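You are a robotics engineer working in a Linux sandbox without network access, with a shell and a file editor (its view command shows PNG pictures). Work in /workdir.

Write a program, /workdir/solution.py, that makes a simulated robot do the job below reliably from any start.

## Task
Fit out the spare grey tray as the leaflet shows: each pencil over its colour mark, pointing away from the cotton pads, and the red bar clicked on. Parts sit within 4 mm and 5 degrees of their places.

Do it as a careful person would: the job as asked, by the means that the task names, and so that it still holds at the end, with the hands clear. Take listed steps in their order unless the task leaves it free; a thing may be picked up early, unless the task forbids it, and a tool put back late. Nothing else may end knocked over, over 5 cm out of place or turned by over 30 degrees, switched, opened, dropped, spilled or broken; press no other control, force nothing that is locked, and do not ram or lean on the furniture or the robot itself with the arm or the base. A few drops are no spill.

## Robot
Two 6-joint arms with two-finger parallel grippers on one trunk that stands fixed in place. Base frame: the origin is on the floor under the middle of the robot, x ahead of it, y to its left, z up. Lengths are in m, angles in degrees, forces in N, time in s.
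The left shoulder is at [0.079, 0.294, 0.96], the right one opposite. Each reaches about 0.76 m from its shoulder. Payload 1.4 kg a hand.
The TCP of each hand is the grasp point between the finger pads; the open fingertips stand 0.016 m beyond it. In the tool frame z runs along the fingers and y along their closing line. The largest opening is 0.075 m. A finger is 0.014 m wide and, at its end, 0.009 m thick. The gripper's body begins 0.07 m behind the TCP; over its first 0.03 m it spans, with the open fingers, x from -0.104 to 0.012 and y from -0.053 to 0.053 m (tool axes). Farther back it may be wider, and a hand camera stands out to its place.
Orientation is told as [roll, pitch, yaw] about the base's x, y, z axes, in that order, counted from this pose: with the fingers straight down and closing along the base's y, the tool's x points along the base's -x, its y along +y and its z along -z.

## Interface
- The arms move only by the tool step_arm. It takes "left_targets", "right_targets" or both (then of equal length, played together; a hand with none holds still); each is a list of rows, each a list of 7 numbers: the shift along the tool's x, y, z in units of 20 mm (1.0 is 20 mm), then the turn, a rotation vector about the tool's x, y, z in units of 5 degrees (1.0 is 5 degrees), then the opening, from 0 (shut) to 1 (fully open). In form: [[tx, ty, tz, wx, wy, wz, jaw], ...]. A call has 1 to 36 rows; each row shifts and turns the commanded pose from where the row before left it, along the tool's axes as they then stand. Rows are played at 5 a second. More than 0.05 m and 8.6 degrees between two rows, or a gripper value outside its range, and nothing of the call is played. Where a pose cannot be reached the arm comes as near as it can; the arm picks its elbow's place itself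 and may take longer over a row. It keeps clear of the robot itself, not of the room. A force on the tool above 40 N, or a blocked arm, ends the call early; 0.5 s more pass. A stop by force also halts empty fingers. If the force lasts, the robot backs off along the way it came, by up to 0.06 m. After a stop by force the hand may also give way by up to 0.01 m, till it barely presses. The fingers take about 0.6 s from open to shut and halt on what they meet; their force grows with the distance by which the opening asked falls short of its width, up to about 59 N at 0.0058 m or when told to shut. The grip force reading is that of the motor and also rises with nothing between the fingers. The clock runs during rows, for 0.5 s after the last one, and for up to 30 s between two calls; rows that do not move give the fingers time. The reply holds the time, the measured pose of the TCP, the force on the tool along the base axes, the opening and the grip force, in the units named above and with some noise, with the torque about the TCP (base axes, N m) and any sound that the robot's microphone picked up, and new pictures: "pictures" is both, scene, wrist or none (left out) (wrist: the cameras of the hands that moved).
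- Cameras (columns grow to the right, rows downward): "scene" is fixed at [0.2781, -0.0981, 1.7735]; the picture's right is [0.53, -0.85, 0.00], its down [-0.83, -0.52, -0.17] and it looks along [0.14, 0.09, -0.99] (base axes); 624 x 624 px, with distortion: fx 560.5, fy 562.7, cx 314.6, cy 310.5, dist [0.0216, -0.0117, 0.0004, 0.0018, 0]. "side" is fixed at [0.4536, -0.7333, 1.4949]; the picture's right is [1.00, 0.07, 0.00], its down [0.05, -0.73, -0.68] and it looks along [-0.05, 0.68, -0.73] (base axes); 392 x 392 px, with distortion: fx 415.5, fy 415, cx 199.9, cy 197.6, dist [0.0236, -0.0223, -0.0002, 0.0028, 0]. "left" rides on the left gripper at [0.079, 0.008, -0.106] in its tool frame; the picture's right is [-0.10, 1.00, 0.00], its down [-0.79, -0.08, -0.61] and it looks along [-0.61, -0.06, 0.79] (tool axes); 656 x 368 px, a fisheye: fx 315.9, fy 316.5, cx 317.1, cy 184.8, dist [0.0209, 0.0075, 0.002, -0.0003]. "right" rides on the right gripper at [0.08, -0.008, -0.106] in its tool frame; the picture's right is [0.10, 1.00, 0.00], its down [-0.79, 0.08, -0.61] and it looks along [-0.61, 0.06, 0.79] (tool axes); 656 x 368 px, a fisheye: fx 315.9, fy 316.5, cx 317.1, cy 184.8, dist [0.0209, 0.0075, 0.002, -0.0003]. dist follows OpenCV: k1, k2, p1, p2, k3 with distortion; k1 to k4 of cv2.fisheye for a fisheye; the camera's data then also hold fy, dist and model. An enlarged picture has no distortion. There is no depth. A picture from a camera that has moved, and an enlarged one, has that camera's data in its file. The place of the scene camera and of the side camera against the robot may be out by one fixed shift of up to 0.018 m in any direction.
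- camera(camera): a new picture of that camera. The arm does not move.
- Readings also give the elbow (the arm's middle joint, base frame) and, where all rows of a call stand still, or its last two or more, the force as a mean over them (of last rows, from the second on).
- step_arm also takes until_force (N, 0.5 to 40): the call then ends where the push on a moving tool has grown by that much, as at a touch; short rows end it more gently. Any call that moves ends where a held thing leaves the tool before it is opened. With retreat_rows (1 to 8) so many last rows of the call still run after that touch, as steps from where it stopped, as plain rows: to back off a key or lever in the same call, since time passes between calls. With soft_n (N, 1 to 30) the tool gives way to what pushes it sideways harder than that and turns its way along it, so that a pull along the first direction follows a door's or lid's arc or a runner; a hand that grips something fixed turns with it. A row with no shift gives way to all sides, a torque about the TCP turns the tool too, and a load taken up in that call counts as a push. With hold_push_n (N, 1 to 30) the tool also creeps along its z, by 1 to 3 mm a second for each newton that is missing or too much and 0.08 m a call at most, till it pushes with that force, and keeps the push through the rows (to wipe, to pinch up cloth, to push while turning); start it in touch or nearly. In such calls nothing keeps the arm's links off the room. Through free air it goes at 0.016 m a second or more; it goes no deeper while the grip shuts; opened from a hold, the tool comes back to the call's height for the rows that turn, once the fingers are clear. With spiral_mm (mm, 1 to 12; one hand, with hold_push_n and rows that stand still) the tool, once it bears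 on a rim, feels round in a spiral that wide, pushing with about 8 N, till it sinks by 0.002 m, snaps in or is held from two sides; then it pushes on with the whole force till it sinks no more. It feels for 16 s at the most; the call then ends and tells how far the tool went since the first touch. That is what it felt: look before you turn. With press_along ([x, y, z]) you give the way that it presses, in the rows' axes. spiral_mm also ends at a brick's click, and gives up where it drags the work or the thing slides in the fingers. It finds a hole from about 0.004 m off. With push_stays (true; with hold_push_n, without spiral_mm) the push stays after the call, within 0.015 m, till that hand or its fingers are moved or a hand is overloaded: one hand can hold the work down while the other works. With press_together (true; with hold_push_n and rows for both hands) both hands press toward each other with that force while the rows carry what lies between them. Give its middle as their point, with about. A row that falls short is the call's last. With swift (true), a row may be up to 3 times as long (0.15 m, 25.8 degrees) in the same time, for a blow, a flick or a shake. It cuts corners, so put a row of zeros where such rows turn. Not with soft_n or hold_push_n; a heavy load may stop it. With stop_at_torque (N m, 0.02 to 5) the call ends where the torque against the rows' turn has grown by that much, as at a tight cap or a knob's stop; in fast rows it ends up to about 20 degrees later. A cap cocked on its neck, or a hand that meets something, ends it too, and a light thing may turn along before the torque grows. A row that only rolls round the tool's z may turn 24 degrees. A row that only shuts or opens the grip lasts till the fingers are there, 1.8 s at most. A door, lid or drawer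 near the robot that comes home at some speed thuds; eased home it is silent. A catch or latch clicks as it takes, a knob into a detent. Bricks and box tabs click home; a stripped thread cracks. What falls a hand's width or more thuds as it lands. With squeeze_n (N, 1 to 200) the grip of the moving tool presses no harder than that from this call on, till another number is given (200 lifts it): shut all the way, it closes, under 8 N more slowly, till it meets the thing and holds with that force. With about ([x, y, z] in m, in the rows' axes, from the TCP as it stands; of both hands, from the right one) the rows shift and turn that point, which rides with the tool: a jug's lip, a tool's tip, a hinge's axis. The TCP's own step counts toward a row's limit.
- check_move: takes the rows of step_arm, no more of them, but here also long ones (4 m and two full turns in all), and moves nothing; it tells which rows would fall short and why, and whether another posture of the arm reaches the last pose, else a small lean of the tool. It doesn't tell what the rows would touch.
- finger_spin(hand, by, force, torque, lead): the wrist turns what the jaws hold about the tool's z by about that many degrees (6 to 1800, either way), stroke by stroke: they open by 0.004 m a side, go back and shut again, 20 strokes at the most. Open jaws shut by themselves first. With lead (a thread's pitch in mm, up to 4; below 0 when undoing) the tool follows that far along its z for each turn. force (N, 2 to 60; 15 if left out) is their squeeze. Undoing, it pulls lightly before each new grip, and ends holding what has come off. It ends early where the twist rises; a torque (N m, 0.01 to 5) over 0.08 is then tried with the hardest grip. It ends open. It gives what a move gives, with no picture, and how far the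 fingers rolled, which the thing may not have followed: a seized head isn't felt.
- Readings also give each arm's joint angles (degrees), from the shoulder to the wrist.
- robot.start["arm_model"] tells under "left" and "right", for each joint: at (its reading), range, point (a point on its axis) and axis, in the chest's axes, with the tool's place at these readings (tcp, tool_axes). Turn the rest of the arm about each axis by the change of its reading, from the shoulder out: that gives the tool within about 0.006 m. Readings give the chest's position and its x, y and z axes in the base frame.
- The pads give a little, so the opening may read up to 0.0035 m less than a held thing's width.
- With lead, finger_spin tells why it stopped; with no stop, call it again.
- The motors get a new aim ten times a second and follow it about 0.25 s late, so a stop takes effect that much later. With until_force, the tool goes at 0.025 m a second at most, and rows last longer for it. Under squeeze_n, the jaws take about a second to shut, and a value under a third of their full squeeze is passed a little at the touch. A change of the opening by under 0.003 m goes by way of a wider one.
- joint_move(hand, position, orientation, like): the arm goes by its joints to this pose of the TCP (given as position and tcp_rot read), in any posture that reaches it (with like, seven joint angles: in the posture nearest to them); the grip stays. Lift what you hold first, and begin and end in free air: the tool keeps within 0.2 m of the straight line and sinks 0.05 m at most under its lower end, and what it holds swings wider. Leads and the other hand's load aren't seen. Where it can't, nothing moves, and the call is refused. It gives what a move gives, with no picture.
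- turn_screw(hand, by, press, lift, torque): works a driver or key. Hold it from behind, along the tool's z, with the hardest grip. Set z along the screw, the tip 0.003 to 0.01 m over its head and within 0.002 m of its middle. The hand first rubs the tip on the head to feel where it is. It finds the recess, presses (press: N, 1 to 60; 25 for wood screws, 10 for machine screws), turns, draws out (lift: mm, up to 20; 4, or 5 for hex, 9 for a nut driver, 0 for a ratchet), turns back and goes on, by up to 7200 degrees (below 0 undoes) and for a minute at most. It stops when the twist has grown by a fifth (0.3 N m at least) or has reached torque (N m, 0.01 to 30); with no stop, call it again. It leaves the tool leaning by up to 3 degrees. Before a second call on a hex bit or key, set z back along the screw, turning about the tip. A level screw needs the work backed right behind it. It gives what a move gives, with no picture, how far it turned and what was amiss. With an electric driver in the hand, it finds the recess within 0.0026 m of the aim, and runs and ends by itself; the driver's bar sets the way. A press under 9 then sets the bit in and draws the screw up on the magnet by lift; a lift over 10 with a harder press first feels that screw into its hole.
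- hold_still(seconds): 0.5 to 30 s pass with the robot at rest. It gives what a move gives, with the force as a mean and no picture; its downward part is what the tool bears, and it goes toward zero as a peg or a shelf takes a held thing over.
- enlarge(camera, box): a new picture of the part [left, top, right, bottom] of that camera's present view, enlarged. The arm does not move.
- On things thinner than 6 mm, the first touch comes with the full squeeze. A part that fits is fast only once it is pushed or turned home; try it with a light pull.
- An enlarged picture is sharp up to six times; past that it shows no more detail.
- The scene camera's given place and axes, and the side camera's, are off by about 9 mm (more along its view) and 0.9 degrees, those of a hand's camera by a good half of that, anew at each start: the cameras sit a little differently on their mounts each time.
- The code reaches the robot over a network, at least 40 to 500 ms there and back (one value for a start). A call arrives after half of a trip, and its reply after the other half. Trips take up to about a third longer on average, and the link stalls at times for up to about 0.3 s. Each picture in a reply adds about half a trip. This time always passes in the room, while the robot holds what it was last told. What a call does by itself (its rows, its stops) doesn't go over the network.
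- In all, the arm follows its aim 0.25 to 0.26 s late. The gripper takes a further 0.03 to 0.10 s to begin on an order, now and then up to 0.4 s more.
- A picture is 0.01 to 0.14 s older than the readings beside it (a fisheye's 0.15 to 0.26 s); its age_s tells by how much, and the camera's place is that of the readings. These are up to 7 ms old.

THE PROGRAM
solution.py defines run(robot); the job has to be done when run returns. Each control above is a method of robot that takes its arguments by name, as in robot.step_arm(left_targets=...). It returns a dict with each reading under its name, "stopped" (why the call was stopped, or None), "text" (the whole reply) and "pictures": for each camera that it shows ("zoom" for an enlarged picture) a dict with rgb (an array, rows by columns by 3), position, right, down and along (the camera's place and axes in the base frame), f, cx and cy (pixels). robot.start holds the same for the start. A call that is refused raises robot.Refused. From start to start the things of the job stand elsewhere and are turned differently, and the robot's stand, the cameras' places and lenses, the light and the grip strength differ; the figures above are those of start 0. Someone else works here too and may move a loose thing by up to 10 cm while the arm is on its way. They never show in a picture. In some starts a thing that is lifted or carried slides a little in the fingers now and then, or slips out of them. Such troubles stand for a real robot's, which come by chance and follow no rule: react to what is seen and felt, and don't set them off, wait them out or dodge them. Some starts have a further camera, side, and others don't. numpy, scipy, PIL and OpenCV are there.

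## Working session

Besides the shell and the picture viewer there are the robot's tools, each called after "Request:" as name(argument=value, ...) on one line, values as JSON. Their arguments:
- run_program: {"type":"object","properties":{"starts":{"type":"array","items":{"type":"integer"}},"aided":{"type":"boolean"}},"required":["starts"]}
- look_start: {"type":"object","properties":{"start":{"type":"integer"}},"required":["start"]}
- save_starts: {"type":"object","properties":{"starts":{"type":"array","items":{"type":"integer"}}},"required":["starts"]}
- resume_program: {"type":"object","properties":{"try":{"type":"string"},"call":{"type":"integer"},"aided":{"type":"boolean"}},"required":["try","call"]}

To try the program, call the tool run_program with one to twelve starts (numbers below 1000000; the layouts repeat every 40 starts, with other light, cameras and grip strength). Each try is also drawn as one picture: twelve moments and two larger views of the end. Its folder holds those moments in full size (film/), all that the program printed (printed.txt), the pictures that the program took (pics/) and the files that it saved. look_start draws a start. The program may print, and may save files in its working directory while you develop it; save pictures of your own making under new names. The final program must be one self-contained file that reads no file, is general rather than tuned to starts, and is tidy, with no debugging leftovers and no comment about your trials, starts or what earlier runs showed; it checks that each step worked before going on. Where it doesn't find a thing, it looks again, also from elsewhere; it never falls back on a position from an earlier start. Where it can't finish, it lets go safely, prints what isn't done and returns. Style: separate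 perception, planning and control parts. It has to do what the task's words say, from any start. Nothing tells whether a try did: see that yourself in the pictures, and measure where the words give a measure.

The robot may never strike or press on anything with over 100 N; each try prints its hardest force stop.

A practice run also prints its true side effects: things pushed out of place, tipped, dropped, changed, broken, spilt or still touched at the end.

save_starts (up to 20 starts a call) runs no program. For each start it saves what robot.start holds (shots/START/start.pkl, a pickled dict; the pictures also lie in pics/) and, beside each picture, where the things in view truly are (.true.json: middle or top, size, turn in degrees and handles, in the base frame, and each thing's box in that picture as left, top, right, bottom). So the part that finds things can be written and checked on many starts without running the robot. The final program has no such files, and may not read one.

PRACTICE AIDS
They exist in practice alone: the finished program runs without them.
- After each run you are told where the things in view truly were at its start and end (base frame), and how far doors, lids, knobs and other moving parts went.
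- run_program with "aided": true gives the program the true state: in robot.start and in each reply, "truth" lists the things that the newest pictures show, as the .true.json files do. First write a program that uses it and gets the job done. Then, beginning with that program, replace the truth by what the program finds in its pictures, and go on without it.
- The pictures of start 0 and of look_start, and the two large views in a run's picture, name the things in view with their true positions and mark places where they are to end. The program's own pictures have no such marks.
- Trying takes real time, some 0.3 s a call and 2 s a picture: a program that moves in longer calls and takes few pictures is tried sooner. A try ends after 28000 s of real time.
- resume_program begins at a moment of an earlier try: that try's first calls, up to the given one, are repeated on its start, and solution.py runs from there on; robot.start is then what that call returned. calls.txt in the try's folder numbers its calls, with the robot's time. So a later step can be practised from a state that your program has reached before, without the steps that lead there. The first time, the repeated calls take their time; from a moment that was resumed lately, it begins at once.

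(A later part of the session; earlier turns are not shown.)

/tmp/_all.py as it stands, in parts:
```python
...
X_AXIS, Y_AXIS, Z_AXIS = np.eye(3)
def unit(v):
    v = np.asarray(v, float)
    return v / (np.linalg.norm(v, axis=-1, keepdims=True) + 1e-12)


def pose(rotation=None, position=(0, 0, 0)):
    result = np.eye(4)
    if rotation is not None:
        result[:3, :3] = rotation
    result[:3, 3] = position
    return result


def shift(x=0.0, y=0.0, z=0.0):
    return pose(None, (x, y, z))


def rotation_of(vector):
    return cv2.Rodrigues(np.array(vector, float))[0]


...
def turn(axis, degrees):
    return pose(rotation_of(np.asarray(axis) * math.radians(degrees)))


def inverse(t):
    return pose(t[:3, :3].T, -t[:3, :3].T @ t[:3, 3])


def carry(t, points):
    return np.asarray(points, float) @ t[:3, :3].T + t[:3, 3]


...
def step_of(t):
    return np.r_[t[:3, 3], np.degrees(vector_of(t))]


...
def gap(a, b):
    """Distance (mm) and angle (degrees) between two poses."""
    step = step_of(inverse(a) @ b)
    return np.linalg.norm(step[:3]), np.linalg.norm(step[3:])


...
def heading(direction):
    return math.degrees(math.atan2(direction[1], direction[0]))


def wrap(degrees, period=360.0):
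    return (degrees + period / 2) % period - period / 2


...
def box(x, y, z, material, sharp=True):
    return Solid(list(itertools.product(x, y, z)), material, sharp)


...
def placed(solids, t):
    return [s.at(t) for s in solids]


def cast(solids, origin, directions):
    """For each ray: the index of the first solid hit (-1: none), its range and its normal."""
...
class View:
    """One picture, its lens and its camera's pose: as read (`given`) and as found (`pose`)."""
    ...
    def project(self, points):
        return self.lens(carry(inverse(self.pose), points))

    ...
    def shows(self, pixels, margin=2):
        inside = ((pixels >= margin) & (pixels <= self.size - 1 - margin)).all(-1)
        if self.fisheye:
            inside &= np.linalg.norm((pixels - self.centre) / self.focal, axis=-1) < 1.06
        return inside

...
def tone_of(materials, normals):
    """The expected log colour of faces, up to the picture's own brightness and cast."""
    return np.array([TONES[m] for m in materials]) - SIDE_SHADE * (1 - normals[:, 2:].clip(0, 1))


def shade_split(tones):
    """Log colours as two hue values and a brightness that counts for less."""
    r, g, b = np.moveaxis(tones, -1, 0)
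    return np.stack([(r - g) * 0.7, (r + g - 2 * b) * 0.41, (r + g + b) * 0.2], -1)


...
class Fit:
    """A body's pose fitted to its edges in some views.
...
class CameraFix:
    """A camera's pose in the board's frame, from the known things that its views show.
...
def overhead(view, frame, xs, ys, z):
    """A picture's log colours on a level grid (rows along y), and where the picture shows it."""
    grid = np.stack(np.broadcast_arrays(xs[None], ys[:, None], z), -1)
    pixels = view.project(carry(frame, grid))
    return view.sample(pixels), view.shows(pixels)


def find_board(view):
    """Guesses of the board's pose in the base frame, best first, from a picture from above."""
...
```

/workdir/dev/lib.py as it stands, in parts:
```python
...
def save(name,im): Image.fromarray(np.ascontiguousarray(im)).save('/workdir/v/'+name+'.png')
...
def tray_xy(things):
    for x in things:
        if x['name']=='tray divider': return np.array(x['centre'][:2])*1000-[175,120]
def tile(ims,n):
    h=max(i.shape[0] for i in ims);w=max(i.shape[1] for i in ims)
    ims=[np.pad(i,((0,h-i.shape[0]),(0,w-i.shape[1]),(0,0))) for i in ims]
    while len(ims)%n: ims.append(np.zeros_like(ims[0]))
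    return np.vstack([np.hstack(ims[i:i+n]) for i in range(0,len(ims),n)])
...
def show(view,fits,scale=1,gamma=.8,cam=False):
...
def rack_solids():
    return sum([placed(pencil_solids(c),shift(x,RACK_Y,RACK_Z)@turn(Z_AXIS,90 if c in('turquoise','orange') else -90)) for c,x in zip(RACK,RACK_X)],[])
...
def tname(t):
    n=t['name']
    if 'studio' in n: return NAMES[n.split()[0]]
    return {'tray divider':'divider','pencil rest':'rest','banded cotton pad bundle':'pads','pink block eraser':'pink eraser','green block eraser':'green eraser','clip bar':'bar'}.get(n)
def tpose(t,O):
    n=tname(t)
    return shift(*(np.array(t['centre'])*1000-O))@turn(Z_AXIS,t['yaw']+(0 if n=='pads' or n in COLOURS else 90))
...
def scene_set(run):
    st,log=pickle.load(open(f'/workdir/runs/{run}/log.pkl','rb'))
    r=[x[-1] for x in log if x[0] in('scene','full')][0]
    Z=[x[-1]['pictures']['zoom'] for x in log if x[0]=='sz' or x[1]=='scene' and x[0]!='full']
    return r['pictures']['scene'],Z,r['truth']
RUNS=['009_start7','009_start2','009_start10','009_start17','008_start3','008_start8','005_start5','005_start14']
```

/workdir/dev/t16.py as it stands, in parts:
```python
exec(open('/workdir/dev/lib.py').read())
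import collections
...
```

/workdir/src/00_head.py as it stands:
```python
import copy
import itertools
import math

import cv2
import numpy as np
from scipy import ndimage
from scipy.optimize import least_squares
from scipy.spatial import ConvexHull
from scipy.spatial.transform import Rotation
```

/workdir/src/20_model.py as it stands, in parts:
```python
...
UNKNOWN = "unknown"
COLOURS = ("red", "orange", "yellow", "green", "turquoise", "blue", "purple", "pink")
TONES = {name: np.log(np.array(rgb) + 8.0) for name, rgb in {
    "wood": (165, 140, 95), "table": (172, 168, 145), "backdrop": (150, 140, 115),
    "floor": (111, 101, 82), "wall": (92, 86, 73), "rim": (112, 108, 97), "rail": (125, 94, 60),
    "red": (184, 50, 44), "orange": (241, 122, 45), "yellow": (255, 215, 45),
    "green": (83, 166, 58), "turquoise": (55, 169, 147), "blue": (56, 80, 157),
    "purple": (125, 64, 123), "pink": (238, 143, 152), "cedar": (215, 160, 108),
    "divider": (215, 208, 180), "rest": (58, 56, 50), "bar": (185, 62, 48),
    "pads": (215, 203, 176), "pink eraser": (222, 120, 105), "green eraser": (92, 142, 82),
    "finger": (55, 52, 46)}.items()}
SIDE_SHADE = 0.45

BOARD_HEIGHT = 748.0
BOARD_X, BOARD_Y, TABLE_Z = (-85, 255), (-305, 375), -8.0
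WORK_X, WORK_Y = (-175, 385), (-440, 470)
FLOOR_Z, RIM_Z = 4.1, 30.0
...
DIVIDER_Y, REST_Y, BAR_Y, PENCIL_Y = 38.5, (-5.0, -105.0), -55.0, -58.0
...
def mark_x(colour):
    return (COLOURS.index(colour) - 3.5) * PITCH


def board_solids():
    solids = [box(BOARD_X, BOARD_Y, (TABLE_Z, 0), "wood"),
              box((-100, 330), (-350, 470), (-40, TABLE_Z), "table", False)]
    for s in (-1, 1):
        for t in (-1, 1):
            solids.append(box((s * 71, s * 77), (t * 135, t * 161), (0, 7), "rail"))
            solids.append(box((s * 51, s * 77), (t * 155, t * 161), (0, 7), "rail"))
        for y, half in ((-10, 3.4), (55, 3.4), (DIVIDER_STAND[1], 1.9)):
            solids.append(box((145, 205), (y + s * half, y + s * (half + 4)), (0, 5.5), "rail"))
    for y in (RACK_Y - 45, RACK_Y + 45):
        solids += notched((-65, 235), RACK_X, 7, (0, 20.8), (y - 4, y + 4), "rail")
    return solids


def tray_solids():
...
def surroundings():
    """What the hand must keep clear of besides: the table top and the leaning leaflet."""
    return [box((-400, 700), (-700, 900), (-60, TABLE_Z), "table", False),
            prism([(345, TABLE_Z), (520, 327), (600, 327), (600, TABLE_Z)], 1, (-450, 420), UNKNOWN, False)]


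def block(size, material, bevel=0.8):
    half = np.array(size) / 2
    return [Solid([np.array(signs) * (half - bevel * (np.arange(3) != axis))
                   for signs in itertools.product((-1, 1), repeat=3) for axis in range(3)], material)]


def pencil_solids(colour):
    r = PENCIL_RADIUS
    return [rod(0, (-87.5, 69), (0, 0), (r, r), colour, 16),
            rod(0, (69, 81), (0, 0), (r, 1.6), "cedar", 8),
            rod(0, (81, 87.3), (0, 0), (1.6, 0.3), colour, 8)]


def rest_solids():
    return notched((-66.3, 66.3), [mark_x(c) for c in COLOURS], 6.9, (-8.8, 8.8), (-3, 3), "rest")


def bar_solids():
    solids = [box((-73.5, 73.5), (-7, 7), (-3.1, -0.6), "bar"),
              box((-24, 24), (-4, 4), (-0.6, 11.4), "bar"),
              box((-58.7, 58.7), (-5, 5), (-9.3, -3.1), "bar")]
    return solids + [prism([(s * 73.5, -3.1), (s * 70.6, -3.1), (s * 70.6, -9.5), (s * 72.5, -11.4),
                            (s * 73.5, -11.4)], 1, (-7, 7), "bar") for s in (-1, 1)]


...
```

```bash
cd /workdir && python - <<'E'
s=open('src/20_model.py').read()
a=s.index('TONES = {'); b=s.index('BOARD_HEIGHT')
s=s[:a]+'''TONES = {name: np.log(np.array(rgb) + 8.0) for name, rgb in {
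    "wood": (165, 140, 95), "table": (163, 157, 136), "backdrop": (150, 140, 115),
    "floor": (101, 91, 74), "wall": (100, 93, 79), "rim": (127, 122, 109), "rail": (130, 100, 65),
    "red": (188, 54, 49), "orange": (230, 114, 38), "yellow": (235, 197, 40),
    "green": (78, 161, 59), "turquoise": (49, 163, 145), "blue": (54, 79, 157),
    "purple": (124, 66, 128), "pink": (240, 145, 160), "cedar": (228, 165, 110),
    "divider": (212, 202, 172), "rest": (54, 51, 44), "bar": (172, 60, 47),
    "pads": (220, 210, 181), "pink eraser": (220, 129, 112), "green eraser": (120, 165, 111),
    "finger": (65, 61, 52)}.items()}
SIDE_SHADE = 0.5

'''+s[b:]
s=s.replace('''box((-100, 330), (-350, 470), (-40, TABLE_Z), "table", False)]''','''box((-105, 345), (-400, 600), (-40, TABLE_Z), "table", False)]''')
s=s.replace("WORK_X, WORK_Y = (-175, 385), (-440, 470)","WORK_X, WORK_Y = (-125, 375), (-425, 480)")
open('src/20_model.py','w').write(s)
E
cat > src/21_parts.py <<'E'
class Part:
    """A thing to fit: its shape, its place in the tray, and where it is believed to be.

    `rolls` are the turns about its long axis in which it can lie, `twins` the turns that leave it
    looking the same, and `bite` how far below its top the fingertips take it.
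    """

    def __init__(self, name, kind, material, solids, goal, rolls, twins, bite):
        self.name, self.kind, self.material, self.solids = name, kind, material, solids
        self.goal, self.rolls, self.twins, self.bite = goal, rolls, twins, bite
        corners = np.vstack([s.corners for s in solids])
        self.half = np.abs(corners).max(0)
        self.pose, self.covariance, self.held = None, None, False

    def lies(self):
        """The ways in which it can lie along a given line."""
        ends = (0, 180) if self.kind == "pencil" else (0,)
        return [turn(Z_AXIS, end) @ turn(X_AXIS, roll) for end in ends for roll in self.rolls]

    def upright(self, t):
        """The same pose, named so that the part's z points as far up as it can."""
        if self.kind == "pencil":
            return t @ turn(X_AXIS, math.degrees(math.atan2(-t[2, 1], t[2, 2])))
        return max((t @ twin for twin in self.twins), key=lambda p: round(p[2, 2], 3))

    def miss(self, t):
        """How far (mm, degrees) a pose lies from the part's place."""
        return min((gap(self.goal, self.upright(t) @ twin) for twin in self.twins), key=lambda g: g[1])


def parts_in_order():
    """The parts in the order of the leaflet's steps."""
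    reversible = [np.eye(4), turn(Z_AXIS, 180)]
    even = reversible + [turn(X_AXIS, 180), turn(Y_AXIS, 180)]
    any_roll = (0, 90, -90, 180)
    parts = [Part("divider", "wall", "divider", block((132.6, 3, 26), "divider", 0.2),
                  shift(0, DIVIDER_Y, FLOOR_Z + 13), (0, 90), even, 12.0)]
    parts += [Part(name + " pencil rest", "wall", "rest", rest_solids(), shift(0, y, FLOOR_Z + 8.8),
                   any_roll, reversible, 12.5) for name, y in zip(("first", "second"), REST_Y)]
    parts += [Part(colour + " pencil", "pencil", colour, pencil_solids(colour),
                   shift(mark_x(colour), PENCIL_Y, 19.7) @ turn(Z_AXIS, -90), (0,), [np.eye(4)], 7.5)
              for colour in reversed(COLOURS)]
    parts.append(Part("cotton pads", "block", "pads", block((96, 44, 25), "pads", 1.0),
                      shift(27.5, 97, FLOOR_Z + 12.5) @ turn(Z_AXIS, 90), (0, 90), even, 14.0))
    parts += [Part(name, "block", name, block((56, 24, 15), name), shift(-35, y, FLOOR_Z + 7.5),
                   (0, 90), even, 8.0) for name, y in (("green eraser", 76.5), ("pink eraser", 120.5))]
    parts.append(Part("red bar", "bar", "bar", bar_solids(), shift(0, BAR_Y, 33.1), any_roll, reversible, 10.0))
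    return parts


class World:
    """The board with all that is known to lie on it or beside it."""

    def __init__(self):
        self.fixed = board_solids() + tray_solids()
        self.parts = parts_in_order()
        self.chest = []

    def solids(self, without=None):
        lying = [p for p in self.parts if p.pose is not None and not p.held and p is not without]
        return self.fixed + [s for p in lying for s in placed(p.solids, p.pose)]

    def obstacles(self, without=None):
        return self.solids(without) + surroundings() + self.chest

    def resting(self, part, t):
        """The pose near `t`, a level one, in which a part comes to lie on what is under it."""
        half = np.abs(t[:3, :3].T @ Z_AXIS)
        depth, width = half @ part.half, (1 - half[1:]) @ part.half[1:]
        along, across = t[:3, 0], np.cross(Z_AXIS, t[:3, 0])
        us = np.linspace(-1, 1, 61) * (part.half[0] - 2)
        vs = np.array([-1, 0, 1]) * max(width - 2, 0.5)
        u, v = (a.ravel() for a in np.meshgrid(us, vs))
        points = t[:3, 3] + u[:, None] * along + v[:, None] * across
        solids = self.solids(part)
        heights = np.min([height_at(solids, points + side * across) for side in (-2.5, 0, 2.5)], 0)
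        slopes = np.column_stack([u, -u, v, -v])
        answer = linprog([1, 1, 1, 0.3 * width, 0.3 * width], -np.column_stack([np.ones_like(u), slopes]),
                         -heights, bounds=[(None, None)] + [(0, 0.5)] * 4).x
        pitch, roll = np.arctan([answer[1] - answer[2], answer[3] - answer[4]])
        rotation = rotation_of(along * roll - across * pitch)
        return pose(rotation @ t[:3, :3], [*t[:2, 3], answer[0] + depth])


def height_at(solids, points):
    """The height of the topmost solid over each point."""
    eye = np.r_[points[:, :2].mean(0), 1e6]
    rays = unit(points * [1, 1, 0] - eye)
    return np.maximum(eye[2] + cast(solids, eye, rays)[1] * rays[:, 2], TABLE_Z)
E
cat > src/33_find.py <<'E'
def likeness(tones, expected, shading=0.0):
    """How well log colours match (0 to 1) a colour that may be up to `shading` darker."""
    error = shade_split(tones - expected)
    vivid = np.linalg.norm(shade_split(expected - TONES["table"])[..., :2], axis=-1)
    hue = np.hypot(error[..., 0], error[..., 1]) / (0.06 + 0.25 * vivid)
    light = error[..., 2] - np.clip(error[..., 2], -0.6 * shading, 0)
    return np.exp(-0.5 * (hue ** 2 + (light / (0.09 + 0.2 * vivid)) ** 2))


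class Evidence:
    """Weighs the colours that a view shows around a spot for and against a body lying there."""

    def __init__(self, view, scenery, solids, body_pose):
        self.eye = view.pose[:3, 3]
        corners = np.vstack([s.corners for s in solids])
        half = np.abs(corners).max(0)
        half[1:] = half[1:].max()
        grid = np.array(list(itertools.product(np.linspace(-1, 1, 9), (-1, 1), (-1, 1))))
        outline = view.project(carry(body_pose, grid * (half + [25, 12, 12])))
        region = np.zeros(view.size[::-1], np.uint8)
        cv2.fillConvexPoly(region, cv2.convexHull(np.int32(outline.clip(-3000, 3000))), 1)
        stride = int(math.sqrt(region.sum() / 5000)) + 1
        pixels = np.argwhere(region[::stride, ::stride])[:, ::-1] * float(stride)
        pixels = pixels[view.shows(pixels)]
        self.rays = view.rays(pixels)
        self.tones = view.tone[np.int32(pixels[:, 1]), np.int32(pixels[:, 0])]
        expected, self.ranges, known = self._render(scenery)
        ground = known & ~np.isfinite(cast(placed(solids, body_pose), self.eye, self.rays)[1])
        if ground.sum() > 20:
            self.tones = self.tones - np.median((self.tones - expected)[ground], 0)
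        self.without = np.where(known, likeness(self.tones, expected, 0.35), 0.2)

    def _render(self, solids):
        index, ranges, normals = cast(solids, self.eye, self.rays)
        names = np.array([s.material for s in solids] + [UNKNOWN])[index]
        known = names != UNKNOWN
        expected = np.zeros((len(names), 3))
        if known.any():
            expected[known] = tone_of(names[known], normals[known])
        return expected, ranges, known

    def gain(self, solids, body_pose):
        """How much better the colours are explained with the body: in all, and per pixel of it."""
        expected, ranges, known = self._render(placed(solids, body_pose))
        shown = known & (ranges < self.ranges + 1)
        gains = (likeness(self.tones, expected + 0.15, 0.35) - self.without)[shown]
        return gains.sum(), gains.sum() / (len(gains) + 5)


class Sighting:
    """A part's pose fitted in some views, with how well the pictures bear it out."""

    def __init__(self, views, part, guess, covariance, scenery, reach):
        values, vectors = np.linalg.eigh(covariance)
        self.fit = Fit(views, part.solids, guess, vectors * np.sqrt(values.clip(1e-6)), scenery, reach)
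        self.pose, self.covariance = self.fit.pose, self.fit.covariance
        self.share, self.count = self.fit.share, self.fit.count
        self.surprise = np.linalg.norm(self.fit.state)


def lying_spread(t, level, height, tilt, yaw):
    """The covariance, in its own frame, of a part that lies at pose `t`."""
    axes = np.kron(np.eye(2), t[:3, :3].T)
    return axes @ np.diag(np.array([level, level, height, tilt, tilt, yaw]) ** 2) @ axes.T


class Survey:
    """The work area as some views from one place show it, searched for parts by their colours."""

    CELL, HEIGHT = 1.5, 6.0

    def __init__(self, views, world, blinds=()):
        self.views, self.world, self.blinds = views, world, list(blinds)
        self.xs, self.ys = np.arange(*WORK_X, self.CELL), np.arange(*WORK_Y, self.CELL)
        self.tones = np.zeros((len(self.ys), len(self.xs), 3), np.float32)
        self.shown = np.zeros(self.tones.shape[:2], bool)
        for view in sorted(views, key=lambda v: v.focal[0]):
            tones, shown = overhead(view, np.eye(4), self.xs, self.ys, self.HEIGHT)
            self.tones[shown] = tones[shown]
            self.shown |= shown
        self.shown &= self._paint(self.blinds) < 0
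        solids = world.solids()
        index = self._paint(solids)
        names = np.array([s.material for s in solids] + [UNKNOWN])[index]
        error = self.tones - np.array([TONES.get(s.material, TONES["wall"]) for s in solids])[index]
        ground = self.shown & np.isin(names, ("wood", "table", "floor"))
        if ground.any():
            cast_off = np.median(error[ground], 0)
            light = (error - cast_off).mean(2)
            ground &= np.abs(error - cast_off - light[..., None]).max(2) < 0.08
            field = np.zeros_like(light)
            for limit in (0.5, 0.2):
                weight = np.float32(ground & (np.abs(light - field) < limit))
                field = cv2.blur(weight * light, (75, 75)) / (cv2.blur(weight, (75, 75)) + 0.02)
            self.tones -= np.float32(cast_off + field[..., None])

    def _paint(self, solids):
        """Which solid covers each cell, as seen from the camera (-1: none)."""
        eye = self.views[0].pose[:3, 3]
        index = np.full(self.shown.shape, -1, np.int32)
        for i in np.argsort([s.corners[:, 2].max() for s in solids]):
            offsets = solids[i].corners - eye
            flat = eye[:2] + offsets[:, :2] * (self.HEIGHT - eye[2]) / np.minimum(offsets[:, 2:], -5)
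            cells = np.int32((flat - [self.xs[0], self.ys[0]]) / self.CELL * 4).clip(-30000, 30000)
            cv2.fillConvexPoly(index, cv2.convexHull(cells), int(i), shift=2)
        return index

    def lines(self, part, count):
        """Level poses along which the part's colour shows, likeliest first."""
        solids = self.world.solids(part)
        index = self._paint(solids)
        expected = np.array([TONES.get(s.material, TONES["wall"]) for s in solids] + [np.zeros(3)])[index]
        plain = np.array([s.material in ("wood", "table", "floor") for s in solids] + [False])[index]
        behind = np.where(plain, likeness(self.tones, expected, 0.1), likeness(self.tones, expected, 0.6))
        own = likeness(self.tones, TONES[part.material] + 0.05, 0.55 if part.material != "pads" else 0.1)
        colour = np.float32(self.shown * own ** 2 / (own + behind + 0.02))
        length, narrow, wide = 2 * part.half[0], 2 * part.half[1:].min(), 2 * part.half[1:].max()
        inner = (length * 0.95, max(narrow, 4.5) if part.kind != "block" else wide * 0.9)
        sizes = [tuple(int(v / self.CELL / 2) * 2 + 1 for v in size)
                 for size in (inner, (length + 12, wide + 14), (length + 24, wide + 26))]
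        hollow = np.prod(sizes[1]) / np.prod(sizes[2])
        side = int(np.hypot(*colour.shape))
        peaks = []
        for yaw in np.arange(0, 180, 2.0 if length > 100 else 5.0):
            warp = cv2.getRotationMatrix2D((colour.shape[1] / 2, colour.shape[0] / 2), yaw, 1)
            warp[:, 2] += (side - np.array(colour.shape[::-1])) / 2
            turned = cv2.warpAffine(colour, warp, (side, side))
            body, near, far = (cv2.blur(turned, size) for size in sizes)
            score = body - (far - hollow * near) / (1 - hollow)
            for _ in range(2):
                _, best, _, spot = cv2.minMaxLoc(score)
                cv2.circle(score, spot, int(20 / self.CELL), -1, -1)
                cell = cv2.invertAffineTransform(warp) @ [*spot, 1]
                peaks.append((best, cell * self.CELL + [self.xs[0], self.ys[0]], yaw))
        chosen = []
        for score, spot, yaw in sorted(peaks, key=lambda p: -p[0]):
            if score > 0.15 and all(np.hypot(*(spot - c[:2, 3])) > 30 for c in chosen):
                chosen.append(shift(*spot, self.HEIGHT) @ turn(Z_AXIS, yaw))
        return chosen[:count]

    def best_view(self, t):
        def merit(view):
            pixel = view.project(t[:3, 3])
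            return min(np.r_[pixel, view.size - pixel].min(), 110) * math.sqrt(view.focal[0])
        return max(self.views, key=merit)

    def examine(self, part, line, view):
        """The best fit of a part along a line, of all the ways in which it can lie."""
        scenery = self.world.solids(part) + self.blinds
        evidence = Evidence(view, scenery, part.solids, line)
        eye = view.pose[:3, 3]
        reach = min(25.0, 3 + 6 * view.focal[0] / np.linalg.norm(line[:3, 3] - eye))
        sightings = []
        for lie in part.lies():
            guess = line @ lie @ shift(9.0 * (part.kind == "pencil"))
            for _ in range(2):
                guess = self.world.resting(part, pose(line[:3, :3] @ lie[:3, :3], guess[:3, 3]))
                share = (guess[2, 3] - eye[2]) / (self.HEIGHT - eye[2])
                guess[:2, 3] = (eye + (line[:3, 3] - eye) * share)[:2] + 9.0 * (part.kind == "pencil") * guess[:2, 0]
            sighting = Sighting([view], part, guess, lying_spread(guess, 4, 1.5, 2.5, 3), scenery, reach)
            sighting.gain, sighting.mean_gain = evidence.gain(part.solids, sighting.pose)
            sightings.append(sighting)
        return max(sightings, key=lambda s: s.gain * (0.5 + s.share))

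    def find(self, part):
        """The part's likeliest pose; None if nothing looks enough like it."""
        sightings = []
        for line in self.lines(part, 3):
            sighting = self.examine(part, line, self.best_view(line))
            if sighting.share > 0.45 and sighting.mean_gain > 0.2:
                sightings.append(sighting)
                if sighting.share > 0.75 and sighting.mean_gain > 0.4:
                    break
        return max(sightings, key=lambda s: s.share * s.mean_gain, default=None)
E
sed -i 's/from scipy.optimize import least_squares/from scipy.optimize import linprog/' src/00_head.py
cat > dev/t17.py <<'E'
exec(open('/workdir/dev/lib.py').read())
ims=[]
for run in (sys.argv[1:] or RUNS):
    pic,Z,T=scene_set(run); v=View(pic); O=np.r_[tray_xy(T),748]; W=World()
    G=find_board(v)
    f=CameraFix([v],W.solids(),inverse(G[0])@v.given,np.diag([15,15,15,1.2,1.2,1.2])**2,reach=10)
    vs=[View(z) for z in Z]; f=CameraFix(vs,W.solids(),f.pose,np.diag([5,5,5,.5,.5,.5])**2,reach=5); v.pose=f.pose
    S=Survey(vs+[v],W); t=time.time(); fits=[]
    for p in W.parts:
        s=S.find(p)
        if s is None: print(run,p.name,'NOT FOUND',[(step_of(l)[[0,1,5]],(lambda s:(round(s.share,2),round(s.mean_gain,2)))(S.examine(p,l,S.best_view(l)))) for l in S.lines(p,3)]); continue
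        p.pose=s.pose; fits.append(s.fit)
        tt=min([t for t in T if tname(t)==p.material],key=lambda t:np.linalg.norm(tpose(t,O)[:3,3]-s.pose[:3,3])); P=tpose(tt,O)
        e=s.pose[:3,3]-P[:3,3]; dy=wrap(heading(s.pose[:3,0])-heading(P[:3,0]),360 if p.kind=='pencil' else 180); tl=np.degrees(np.arccos(p.upright(s.pose)[2,2]))
        if np.abs(e).max()>1.6 or abs(dy)>1.5 or abs(tl-tt['tilt'])>3 or s.share<.7 or s.mean_gain<.4: print(run,'%-20s'%p.name,e,'%.1f tilt %.0f/%.0f share %.2f gain %.2f'%(dy,tl,tt['tilt'],s.share,s.mean_gain))
    print(run,'%.1fs'%(time.time()-t))
E
(OMP_NUM_THREADS=1 python dev/t17.py 009_start7 009_start2 009_start10 009_start17 > /tmp/o1.txt 2>&1 & OMP_NUM_THREADS=1 python dev/t17.py 008_start3 008_start8 005_start5 005_start14 >/tmp/o2.txt 2>&1; wait); cat /tmp/o1.txt /tmp/o2.txt
```

```text
009_start7 divider NOT FOUND [(array([ -57.5, -408.5,    0. ]), (np.float64(0.29), np.float64(0.24))), (array([ 233.5, -402.5,    0. ]), (np.float64(0.0), np.float64(0.12))), (array([-113., -350.,   90.]), (np.float64(0.22), np.float64(0.14)))]
009_start7 first pencil rest    [ 0.35  1.95 -0.34] 0.3 tilt 1/0 share 0.64 gain 0.35
009_start7 second pencil rest   [8.8  9.33 0.02] 0.3 tilt 2/0 share 0.71 gain 0.28
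009_start7 pink pencil          [ 0.66  5.98 -0.99] 0.2 tilt 1/0 share 0.99 gain 0.82
009_start7 purple pencil        [-0.51  5.07 -1.07] 0.3 tilt 1/0 share 0.99 gain 0.67
009_start7 blue pencil          [ 2.02  6.43 -1.39] 0.2 tilt 1/0 share 1.00 gain 0.64
009_start7 turquoise pencil     [-0.17  7.5  -0.74] 0.1 tilt 0/0 share 0.95 gain 0.56
009_start7 green pencil         [ 1.09  5.47 -1.03] 0.2 tilt 1/0 share 0.96 gain 0.65
009_start7 yellow pencil        [-0.97  5.82 -0.96] 0.3 tilt 1/0 share 0.98 gain 0.62
009_start7 orange pencil        [ 1.37  9.52 -0.8 ] -0.0 tilt 0/0 share 1.00 gain 0.63
009_start7 red pencil           [ 0.44  5.53 -1.38] 0.2 tilt 1/0 share 0.97 gain 0.62
009_start7 cotton pads          [424.38 375.02  -7.2 ] 16.4 tilt 0/0 share 0.71 gain 0.52
009_start7 green eraser NOT FOUND [(array([355.91,  15.37,  35.  ]), (np.float64(0.0), np.float64(-0.15)))]
009_start7 34.6s
009_start2 divider              [188.43 -53.62 -19.15] 83.9 tilt 90/0 share 0.67 gain 0.50
009_start2 first pencil rest    [2.68 3.75 0.49] 5.0 tilt 90/90 share 0.97 gain 0.72
009_start2 second pencil rest   [-0.01  0.88 -0.22] -0.1 tilt 1/0 share 0.92 gain 0.38
009_start2 pink pencil          [ 3.4   5.29 -0.89] -0.2 tilt 1/0 share 0.96 gain 0.80
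009_start2 purple pencil        [ 1.57  4.77 -1.05] -0.0 tilt 1/0 share 1.00 gain 0.64
009_start2 blue pencil          [ 4.87  5.02 -0.38] -0.2 tilt 1/0 share 0.98 gain 0.60
009_start2 turquoise pencil     [ 2.24  7.19 -0.66] -0.2 tilt 0/0 share 0.94 gain 0.55
009_start2 green pencil         [ 3.99  4.85 -0.75] -0.2 tilt 1/0 share 0.95 gain 0.62
009_start2 yellow pencil        [ 0.95  5.03 -1.  ] -0.0 tilt 1/0 share 0.99 gain 0.56
009_start2 orange pencil        [ 4.34  8.9  -0.29] -0.2 tilt 1/0 share 0.98 gain 0.63
009_start2 red pencil           [ 2.87  4.76 -0.94] -0.1 tilt 1/0 share 0.99 gain 0.58
009_start2 cotton pads          [-2.76  0.91 -0.09] 0.0 tilt 2/0 share 0.73 gain 0.78
009_start2 29.7s
009_start10 divider NOT FOUND [(array([ -57.5, -399.5,    0. ]), (np.float64(0.18), np.float64(0.13))), (array([-119.,  418.,   90.]), (np.float64(0.0), np.float64(0.31))), (array([-119. , -339.5,   90. ]), (np.float64(0.0), np.float64(0.27)))]
009_start10 first pencil rest    [-0.09 -0.26 -0.19] -0.6 tilt 0/0 share 1.00 gain 0.30
009_start10 second pencil rest   [-0.1  -0.19 -0.4 ] -0.1 tilt 0/0 share 1.00 gain 0.29
009_start10 cotton pads          [0.16 0.99 0.12] 0.3 tilt 0/0 share 0.57 gain 0.74
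009_start10 30.1s
009_start17 divider NOT FOUND [(array([-116.,  418.,   90.]), (np.float64(0.0), np.float64(0.16))), (array([-110., -170.,   90.]), (np.float64(0.0), np.float64(0.11))), (array([365.42, 215.43,  82.  ]), (0.0, np.float64(0.53)))]
009_start17 second pencil rest   [ 0.71  0.48 -0.12] 0.1 tilt 1/0 share 1.00 gain 0.36
009_start17 pink pencil          [ 3.09  5.45 -0.8 ] -0.2 tilt 1/0 share 0.99 gain 0.81
009_start17 purple pencil        [ 1.4   4.87 -1.07] -0.1 tilt 1/0 share 1.00 gain 0.68
009_start17 blue pencil          [ 4.8   5.23 -0.54] -0.2 tilt 1/0 share 0.99 gain 0.63
009_start17 turquoise pencil     [ 2.07  6.92 -1.08] -0.3 tilt 0/0 share 0.94 gain 0.55
009_start17 green pencil         [ 3.76  5.2  -0.8 ] -0.1 tilt 1/0 share 0.96 gain 0.66
009_start17 yellow pencil        [ 0.75  5.   -0.66] -0.1 tilt 1/0 share 1.00 gain 0.67
009_start17 orange pencil        [ 4.13  8.03 -0.26] -0.5 tilt 0/0 share 0.94 gain 0.63
009_start17 red pencil NOT FOUND [(array([260.5, -98. ,  90. ]), (np.float64(0.14), np.float64(0.58))), (array([ 257.25, -149.07,   80.  ]), (np.float64(0.1), np.float64(0.12))), (array([258.99, -38.06,  98.  ]), (np.float64(0.1), np.float64(0.19)))]
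009_start17 cotton pads          [-0.55  2.23 -0.08] -0.4 tilt 6/5 share 0.72 gain 0.71
009_start17 31.8s
008_start3 divider NOT FOUND [(array([-107., -167.,   90.]), (np.float64(0.42), np.float64(0.09))), (array([-107. ,  299.5,   90. ]), (np.float64(0.54), np.float64(0.15))), (array([-110.74,  417.47,   94.  ]), (np.float64(0.09), np.float64(0.19)))]
008_start3 first pencil rest    [ 4.44  2.77 -0.98] -0.9 tilt 4/6 share 1.00 gain 0.41
008_start3 second pencil rest   [ 3.69  1.84 -0.2 ] -0.1 tilt 1/0 share 0.53 gain 0.43
008_start3 pink pencil          [ 2.88  5.84 -0.74] -0.1 tilt 1/0 share 1.00 gain 0.74
008_start3 purple pencil        [ 0.74  5.23 -0.68] -0.2 tilt 1/0 share 0.98 gain 0.64
008_start3 blue pencil          [ 4.94  5.5  -0.22] -0.2 tilt 1/0 share 1.00 gain 0.63
008_start3 turquoise pencil     [ 1.48  6.24 -0.83] -0.2 tilt 0/0 share 0.94 gain 0.61
008_start3 green pencil         [ 3.56  5.3  -0.5 ] -0.2 tilt 1/0 share 0.97 gain 0.64
008_start3 yellow pencil        [-0.07  9.73 -1.  ] 0.0 tilt 0/0 share 0.96 gain 0.46
008_start3 orange pencil        [ 4.21  7.46 -0.21] -0.3 tilt 0/0 share 0.97 gain 0.71
008_start3 red pencil           [ 2.25  5.76 -1.04] -0.2 tilt 1/0 share 1.00 gain 0.59
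008_start3 pink eraser          [-0.25 -0.67 -0.54] 1.9 tilt 9/10 share 0.83 gain 0.92
008_start3 red bar              [2.49 0.71 2.36] -0.5 tilt 0/2 share 1.00 gain 0.83
008_start3 32.8s
008_start8 divider NOT FOUND [(array([175., 127.,   0.]), (np.float64(0.79), np.float64(0.08))), (array([ -18.5, -399.5,    0. ]), (np.float64(0.0), np.float64(0.04))), (array([359.5, 418. ,  90. ]), (0.0, np.float64(0.68)))]
008_start8 first pencil rest    [ 1.19  3.62 -0.01] -0.9 tilt 0/0 share 1.00 gain 0.58
008_start8 second pencil rest   [ 0.02  1.72 -0.34] -0.6 tilt 0/0 share 1.00 gain 0.33
008_start8 pink pencil          [ 1.    7.65 -0.74] -0.0 tilt 0/0 share 0.98 gain 0.77
008_start8 purple pencil        [-0.92  5.7  -1.  ] 0.1 tilt 1/0 share 0.94 gain 0.65
008_start8 blue pencil          [ 2.62  8.7  -0.8 ] -0.3 tilt 0/0 share 0.93 gain 0.59
008_start8 turquoise pencil     [-0.2   6.4  -0.74] 0.1 tilt 0/0 share 0.94 gain 0.59
008_start8 green pencil         [ 1.57  8.36 -0.47] -0.1 tilt 0/0 share 0.87 gain 0.64
008_start8 yellow pencil        [-1.93  7.81 -0.43] 0.2 tilt 0/0 share 0.96 gain 0.36
008_start8 orange pencil        [ 2.16  7.67 -0.68] -0.3 tilt 0/0 share 0.93 gain 0.73
008_start8 red pencil           [ 0.48  5.01 -1.17] 0.0 tilt 1/0 share 0.98 gain 0.62
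008_start8 cotton pads          [ 0.14  2.15 -0.4 ] -0.4 tilt 8/8 share 0.74 gain 0.43
008_start8 red bar              [-0.47  2.68  2.31] -1.0 tilt 1/2 share 1.00 gain 0.85
008_start8 32.9s
005_start5 divider              [-280.14   72.23  -19.5 ] 89.9 tilt 90/0 share 0.89 gain 0.32
005_start5 first pencil rest    [2.23 6.49 1.06] -1.4 tilt 90/90 share 0.86 gain 0.75
005_start5 second pencil rest   [ 3.29  2.39 -0.15] -0.3 tilt 1/0 share 0.97 gain 0.55
005_start5 pink pencil          [ 0.45  6.18 -0.52] 0.1 tilt 0/0 share 0.98 gain 0.68
005_start5 purple pencil        [-1.22  6.04 -0.99] 0.1 tilt 0/0 share 0.96 gain 0.62
005_start5 blue pencil          [ 2.16  5.9  -0.86] 0.1 tilt 0/0 share 0.98 gain 0.61
005_start5 turquoise pencil     [-0.6   9.75 -0.78] 0.1 tilt 0/0 share 0.98 gain 0.53
005_start5 green pencil         [ 1.08  5.79 -0.72] 0.1 tilt 0/0 share 0.97 gain 0.56
005_start5 yellow pencil        [229.65   9.42  -0.9 ] -179.8 tilt 0/0 share 0.98 gain 0.42
005_start5 orange pencil NOT FOUND [(array([184. , 278.5,  90. ]), (np.float64(0.98), np.float64(0.14))), (array([ 232.39, -118.13,   30.  ]), (np.float64(0.12), np.float64(0.18))), (array([184.51, 313.23,  96.  ]), (np.float64(0.7), np.float64(-0.01)))]
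005_start5 red pencil           [ 0.02  5.93 -0.88] 0.1 tilt 0/0 share 0.97 gain 0.55
005_start5 cotton pads          [-1.43 -2.35  0.33] 0.5 tilt 2/0 share 0.56 gain 0.84
005_start5 green eraser         [ 2.05 -5.64 -5.53] 2.6 tilt 0/22 share 0.76 gain 0.92
005_start5 red bar              [2.49 0.95 2.37] 0.8 tilt 1/2 share 0.98 gain 0.95
005_start5 32.1s
005_start14 divider NOT FOUND [(array([358. , 413.5,  90. ]), (0.0, np.float64(0.66))), (array([ -18.5, -401. ,    0. ]), (np.float64(0.06), np.float64(0.16))), (array([  92.5, -401. ,    0. ]), (np.float64(0.07), np.float64(0.14)))]
005_start14 first pencil rest    [-0.01  0.05  0.31] -0.1 tilt 0/0 share 1.00 gain 0.36
005_start14 second pencil rest   [ 0.22  0.01 -0.34] -0.2 tilt 1/0 share 0.99 gain 0.31
005_start14 yellow pencil        [228.26   1.11  -0.82] 179.9 tilt 1/0 share 0.99 gain 0.41
005_start14 orange pencil NOT FOUND [(array([185.5, 272.5,  90. ]), (np.float64(0.99), np.float64(0.15))), (array([183.8 , 305.61,  96.  ]), (np.float64(0.65), np.float64(-0.07)))]
005_start14 red pencil NOT FOUND [(array([ 281.24, -111.02,   88.  ]), (np.float64(0.24), np.float64(0.64))), (array([ 276.98, -165.97,   82.  ]), (np.float64(0.24), np.float64(-0.0))), (array([278.43, -49.44,  96.  ]), (np.float64(0.18), np.float64(0.43)))]
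005_start14 cotton pads          [ 5.48 -4.04 -4.53] 0.5 tilt 1/5 share 0.71 gain 0.65
005_start14 red bar              [ 1.33  0.18 -0.05] -0.2 tilt 84/90 share 0.80 gain 0.76
005_start14 30.9s
```

```bash
cd /workdir && cat > dev/t18.py <<'E'
exec(open('/workdir/dev/lib.py').read())
pic,Z,T=scene_set('009_start2'); v=View(pic); O=np.r_[tray_xy(T),748]; W=World()
G=find_board(v)
f=CameraFix([v],W.solids(),inverse(G[0])@v.given,np.diag([15,15,15,1.2,1.2,1.2])**2,reach=10); a=show(v,[f]); print(f.share,f.count)
vs=[View(z) for z in Z]; f=CameraFix(vs,W.solids(),f.pose,np.diag([5,5,5,.5,.5,.5])**2,reach=5); v.pose=f.pose; print(f.share,f.count,step_of(f.pose))
save('a',tile([show(vs[2],[f]),show(vs[0],[f])],2))
f=CameraFix(vs,W.solids()+rack_solids(),f.pose,np.diag([15,15,15,1,1,1])**2,reach=15); print(f.share,f.count,step_of(f.pose))
E
python dev/t18.py
```

```text
0.5143312101910829 323
0.36203803372802296 1009 [-212.03 -131.71  994.62 -138.56   80.84  -12.89]
0.5040837161817253 1975 [-190.18 -144.93  994.23 -138.89   80.56  -10.85]
```

View /workdir/v/a.png

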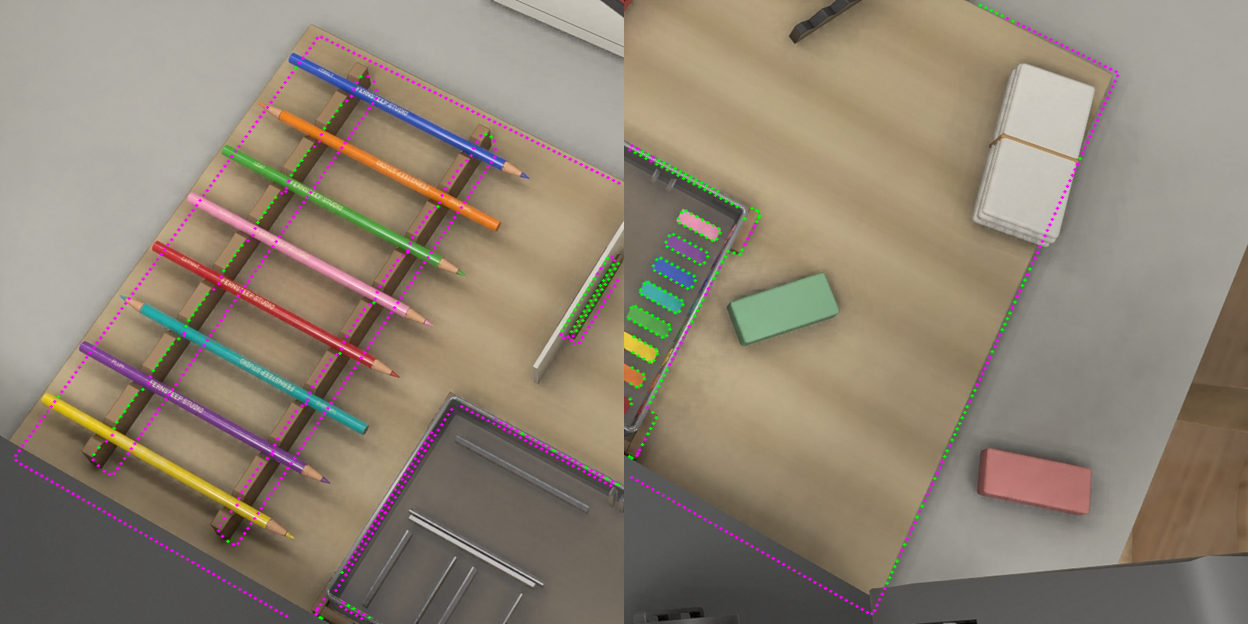

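```bash
cd /workdir && cat > dev/t18.py <<'E'
exec(open('/workdir/dev/lib.py').read())
for run in RUNS:
    pic,Z,T=scene_set(run); v=View(pic); O=np.r_[tray_xy(T),748]; W=World()
    G=find_board(v); ch=placed([box((-200,160),(-430,430),(900,919),UNKNOWN,False)],inverse(G[0]))
    P=inverse(G[0])@v.given; o=[]
    for k in range(4):
        f=CameraFix([v],W.solids()+ch,P,np.diag([20,20,20,1.2,1.2,1.2])**2,reach=10); P=f.pose; o.append('%.2f'%f.share)
    vs=[View(z) for z in Z]
    for k in range(3):
        f=CameraFix(vs,W.solids()+ch,P,np.diag([10,10,10,.6,.6,.6])**2,reach=12); P=f.pose; o.append('%.2f'%f.share)
    print(run,o,step_of(v.given@inverse(P))-np.r_[O,0,0,0])
    if run=='009_start2': v.pose=P; save('a',tile([show(v,[CameraFix([v],W.solids()+ch,P,np.diag([1,1,1,.1,.1,.1])**2,reach=3)]),show(vs[2],[f])],2))
E
python dev/t18.py
```

```text
009_start7 ['0.46', '0.47', '0.43', '0.44', '0.36', '0.37', '0.38'] [ 5.23 39.38  8.14 -1.06 -1.19 -0.78]
009_start2 ['0.59', '0.60', '0.59', '0.58', '0.41', '0.41', '0.41'] [ 0.08  5.84 -3.8  -1.74 -1.17  0.1 ]
009_start10 ['0.68', '0.68', '0.68', '0.66', '0.80', '0.81', '0.81'] [-15.19 -15.3   -3.21   0.06   0.75  -0.7 ]
009_start17 ['0.52', '0.59', '0.59', '0.60', '0.42', '0.39', '0.40'] [ 4.9   9.24 -9.11 -2.47 -1.42  0.4 ]
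008_start3 ['0.52', '0.58', '0.58', '0.60', '0.48', '0.48', '0.49'] [17.74  1.8   5.18 -3.52 -1.15  0.08]
008_start8 ['0.54', '0.54', '0.53', '0.53', '0.49', '0.49', '0.49'] [-10.62  21.33 -15.48  -1.36  -0.56   0.01]
005_start5 ['0.42', '0.41', '0.42', '0.41', '0.26', '0.26', '0.26'] [ -1.97 -11.43 -40.84   0.17   1.05   0.13]
005_start14 ['0.72', '0.72', '0.72', '0.72', '0.72', '0.73', '0.73'] [ -6.51 -18.05  -1.62   0.28   0.07  -0.78]
```

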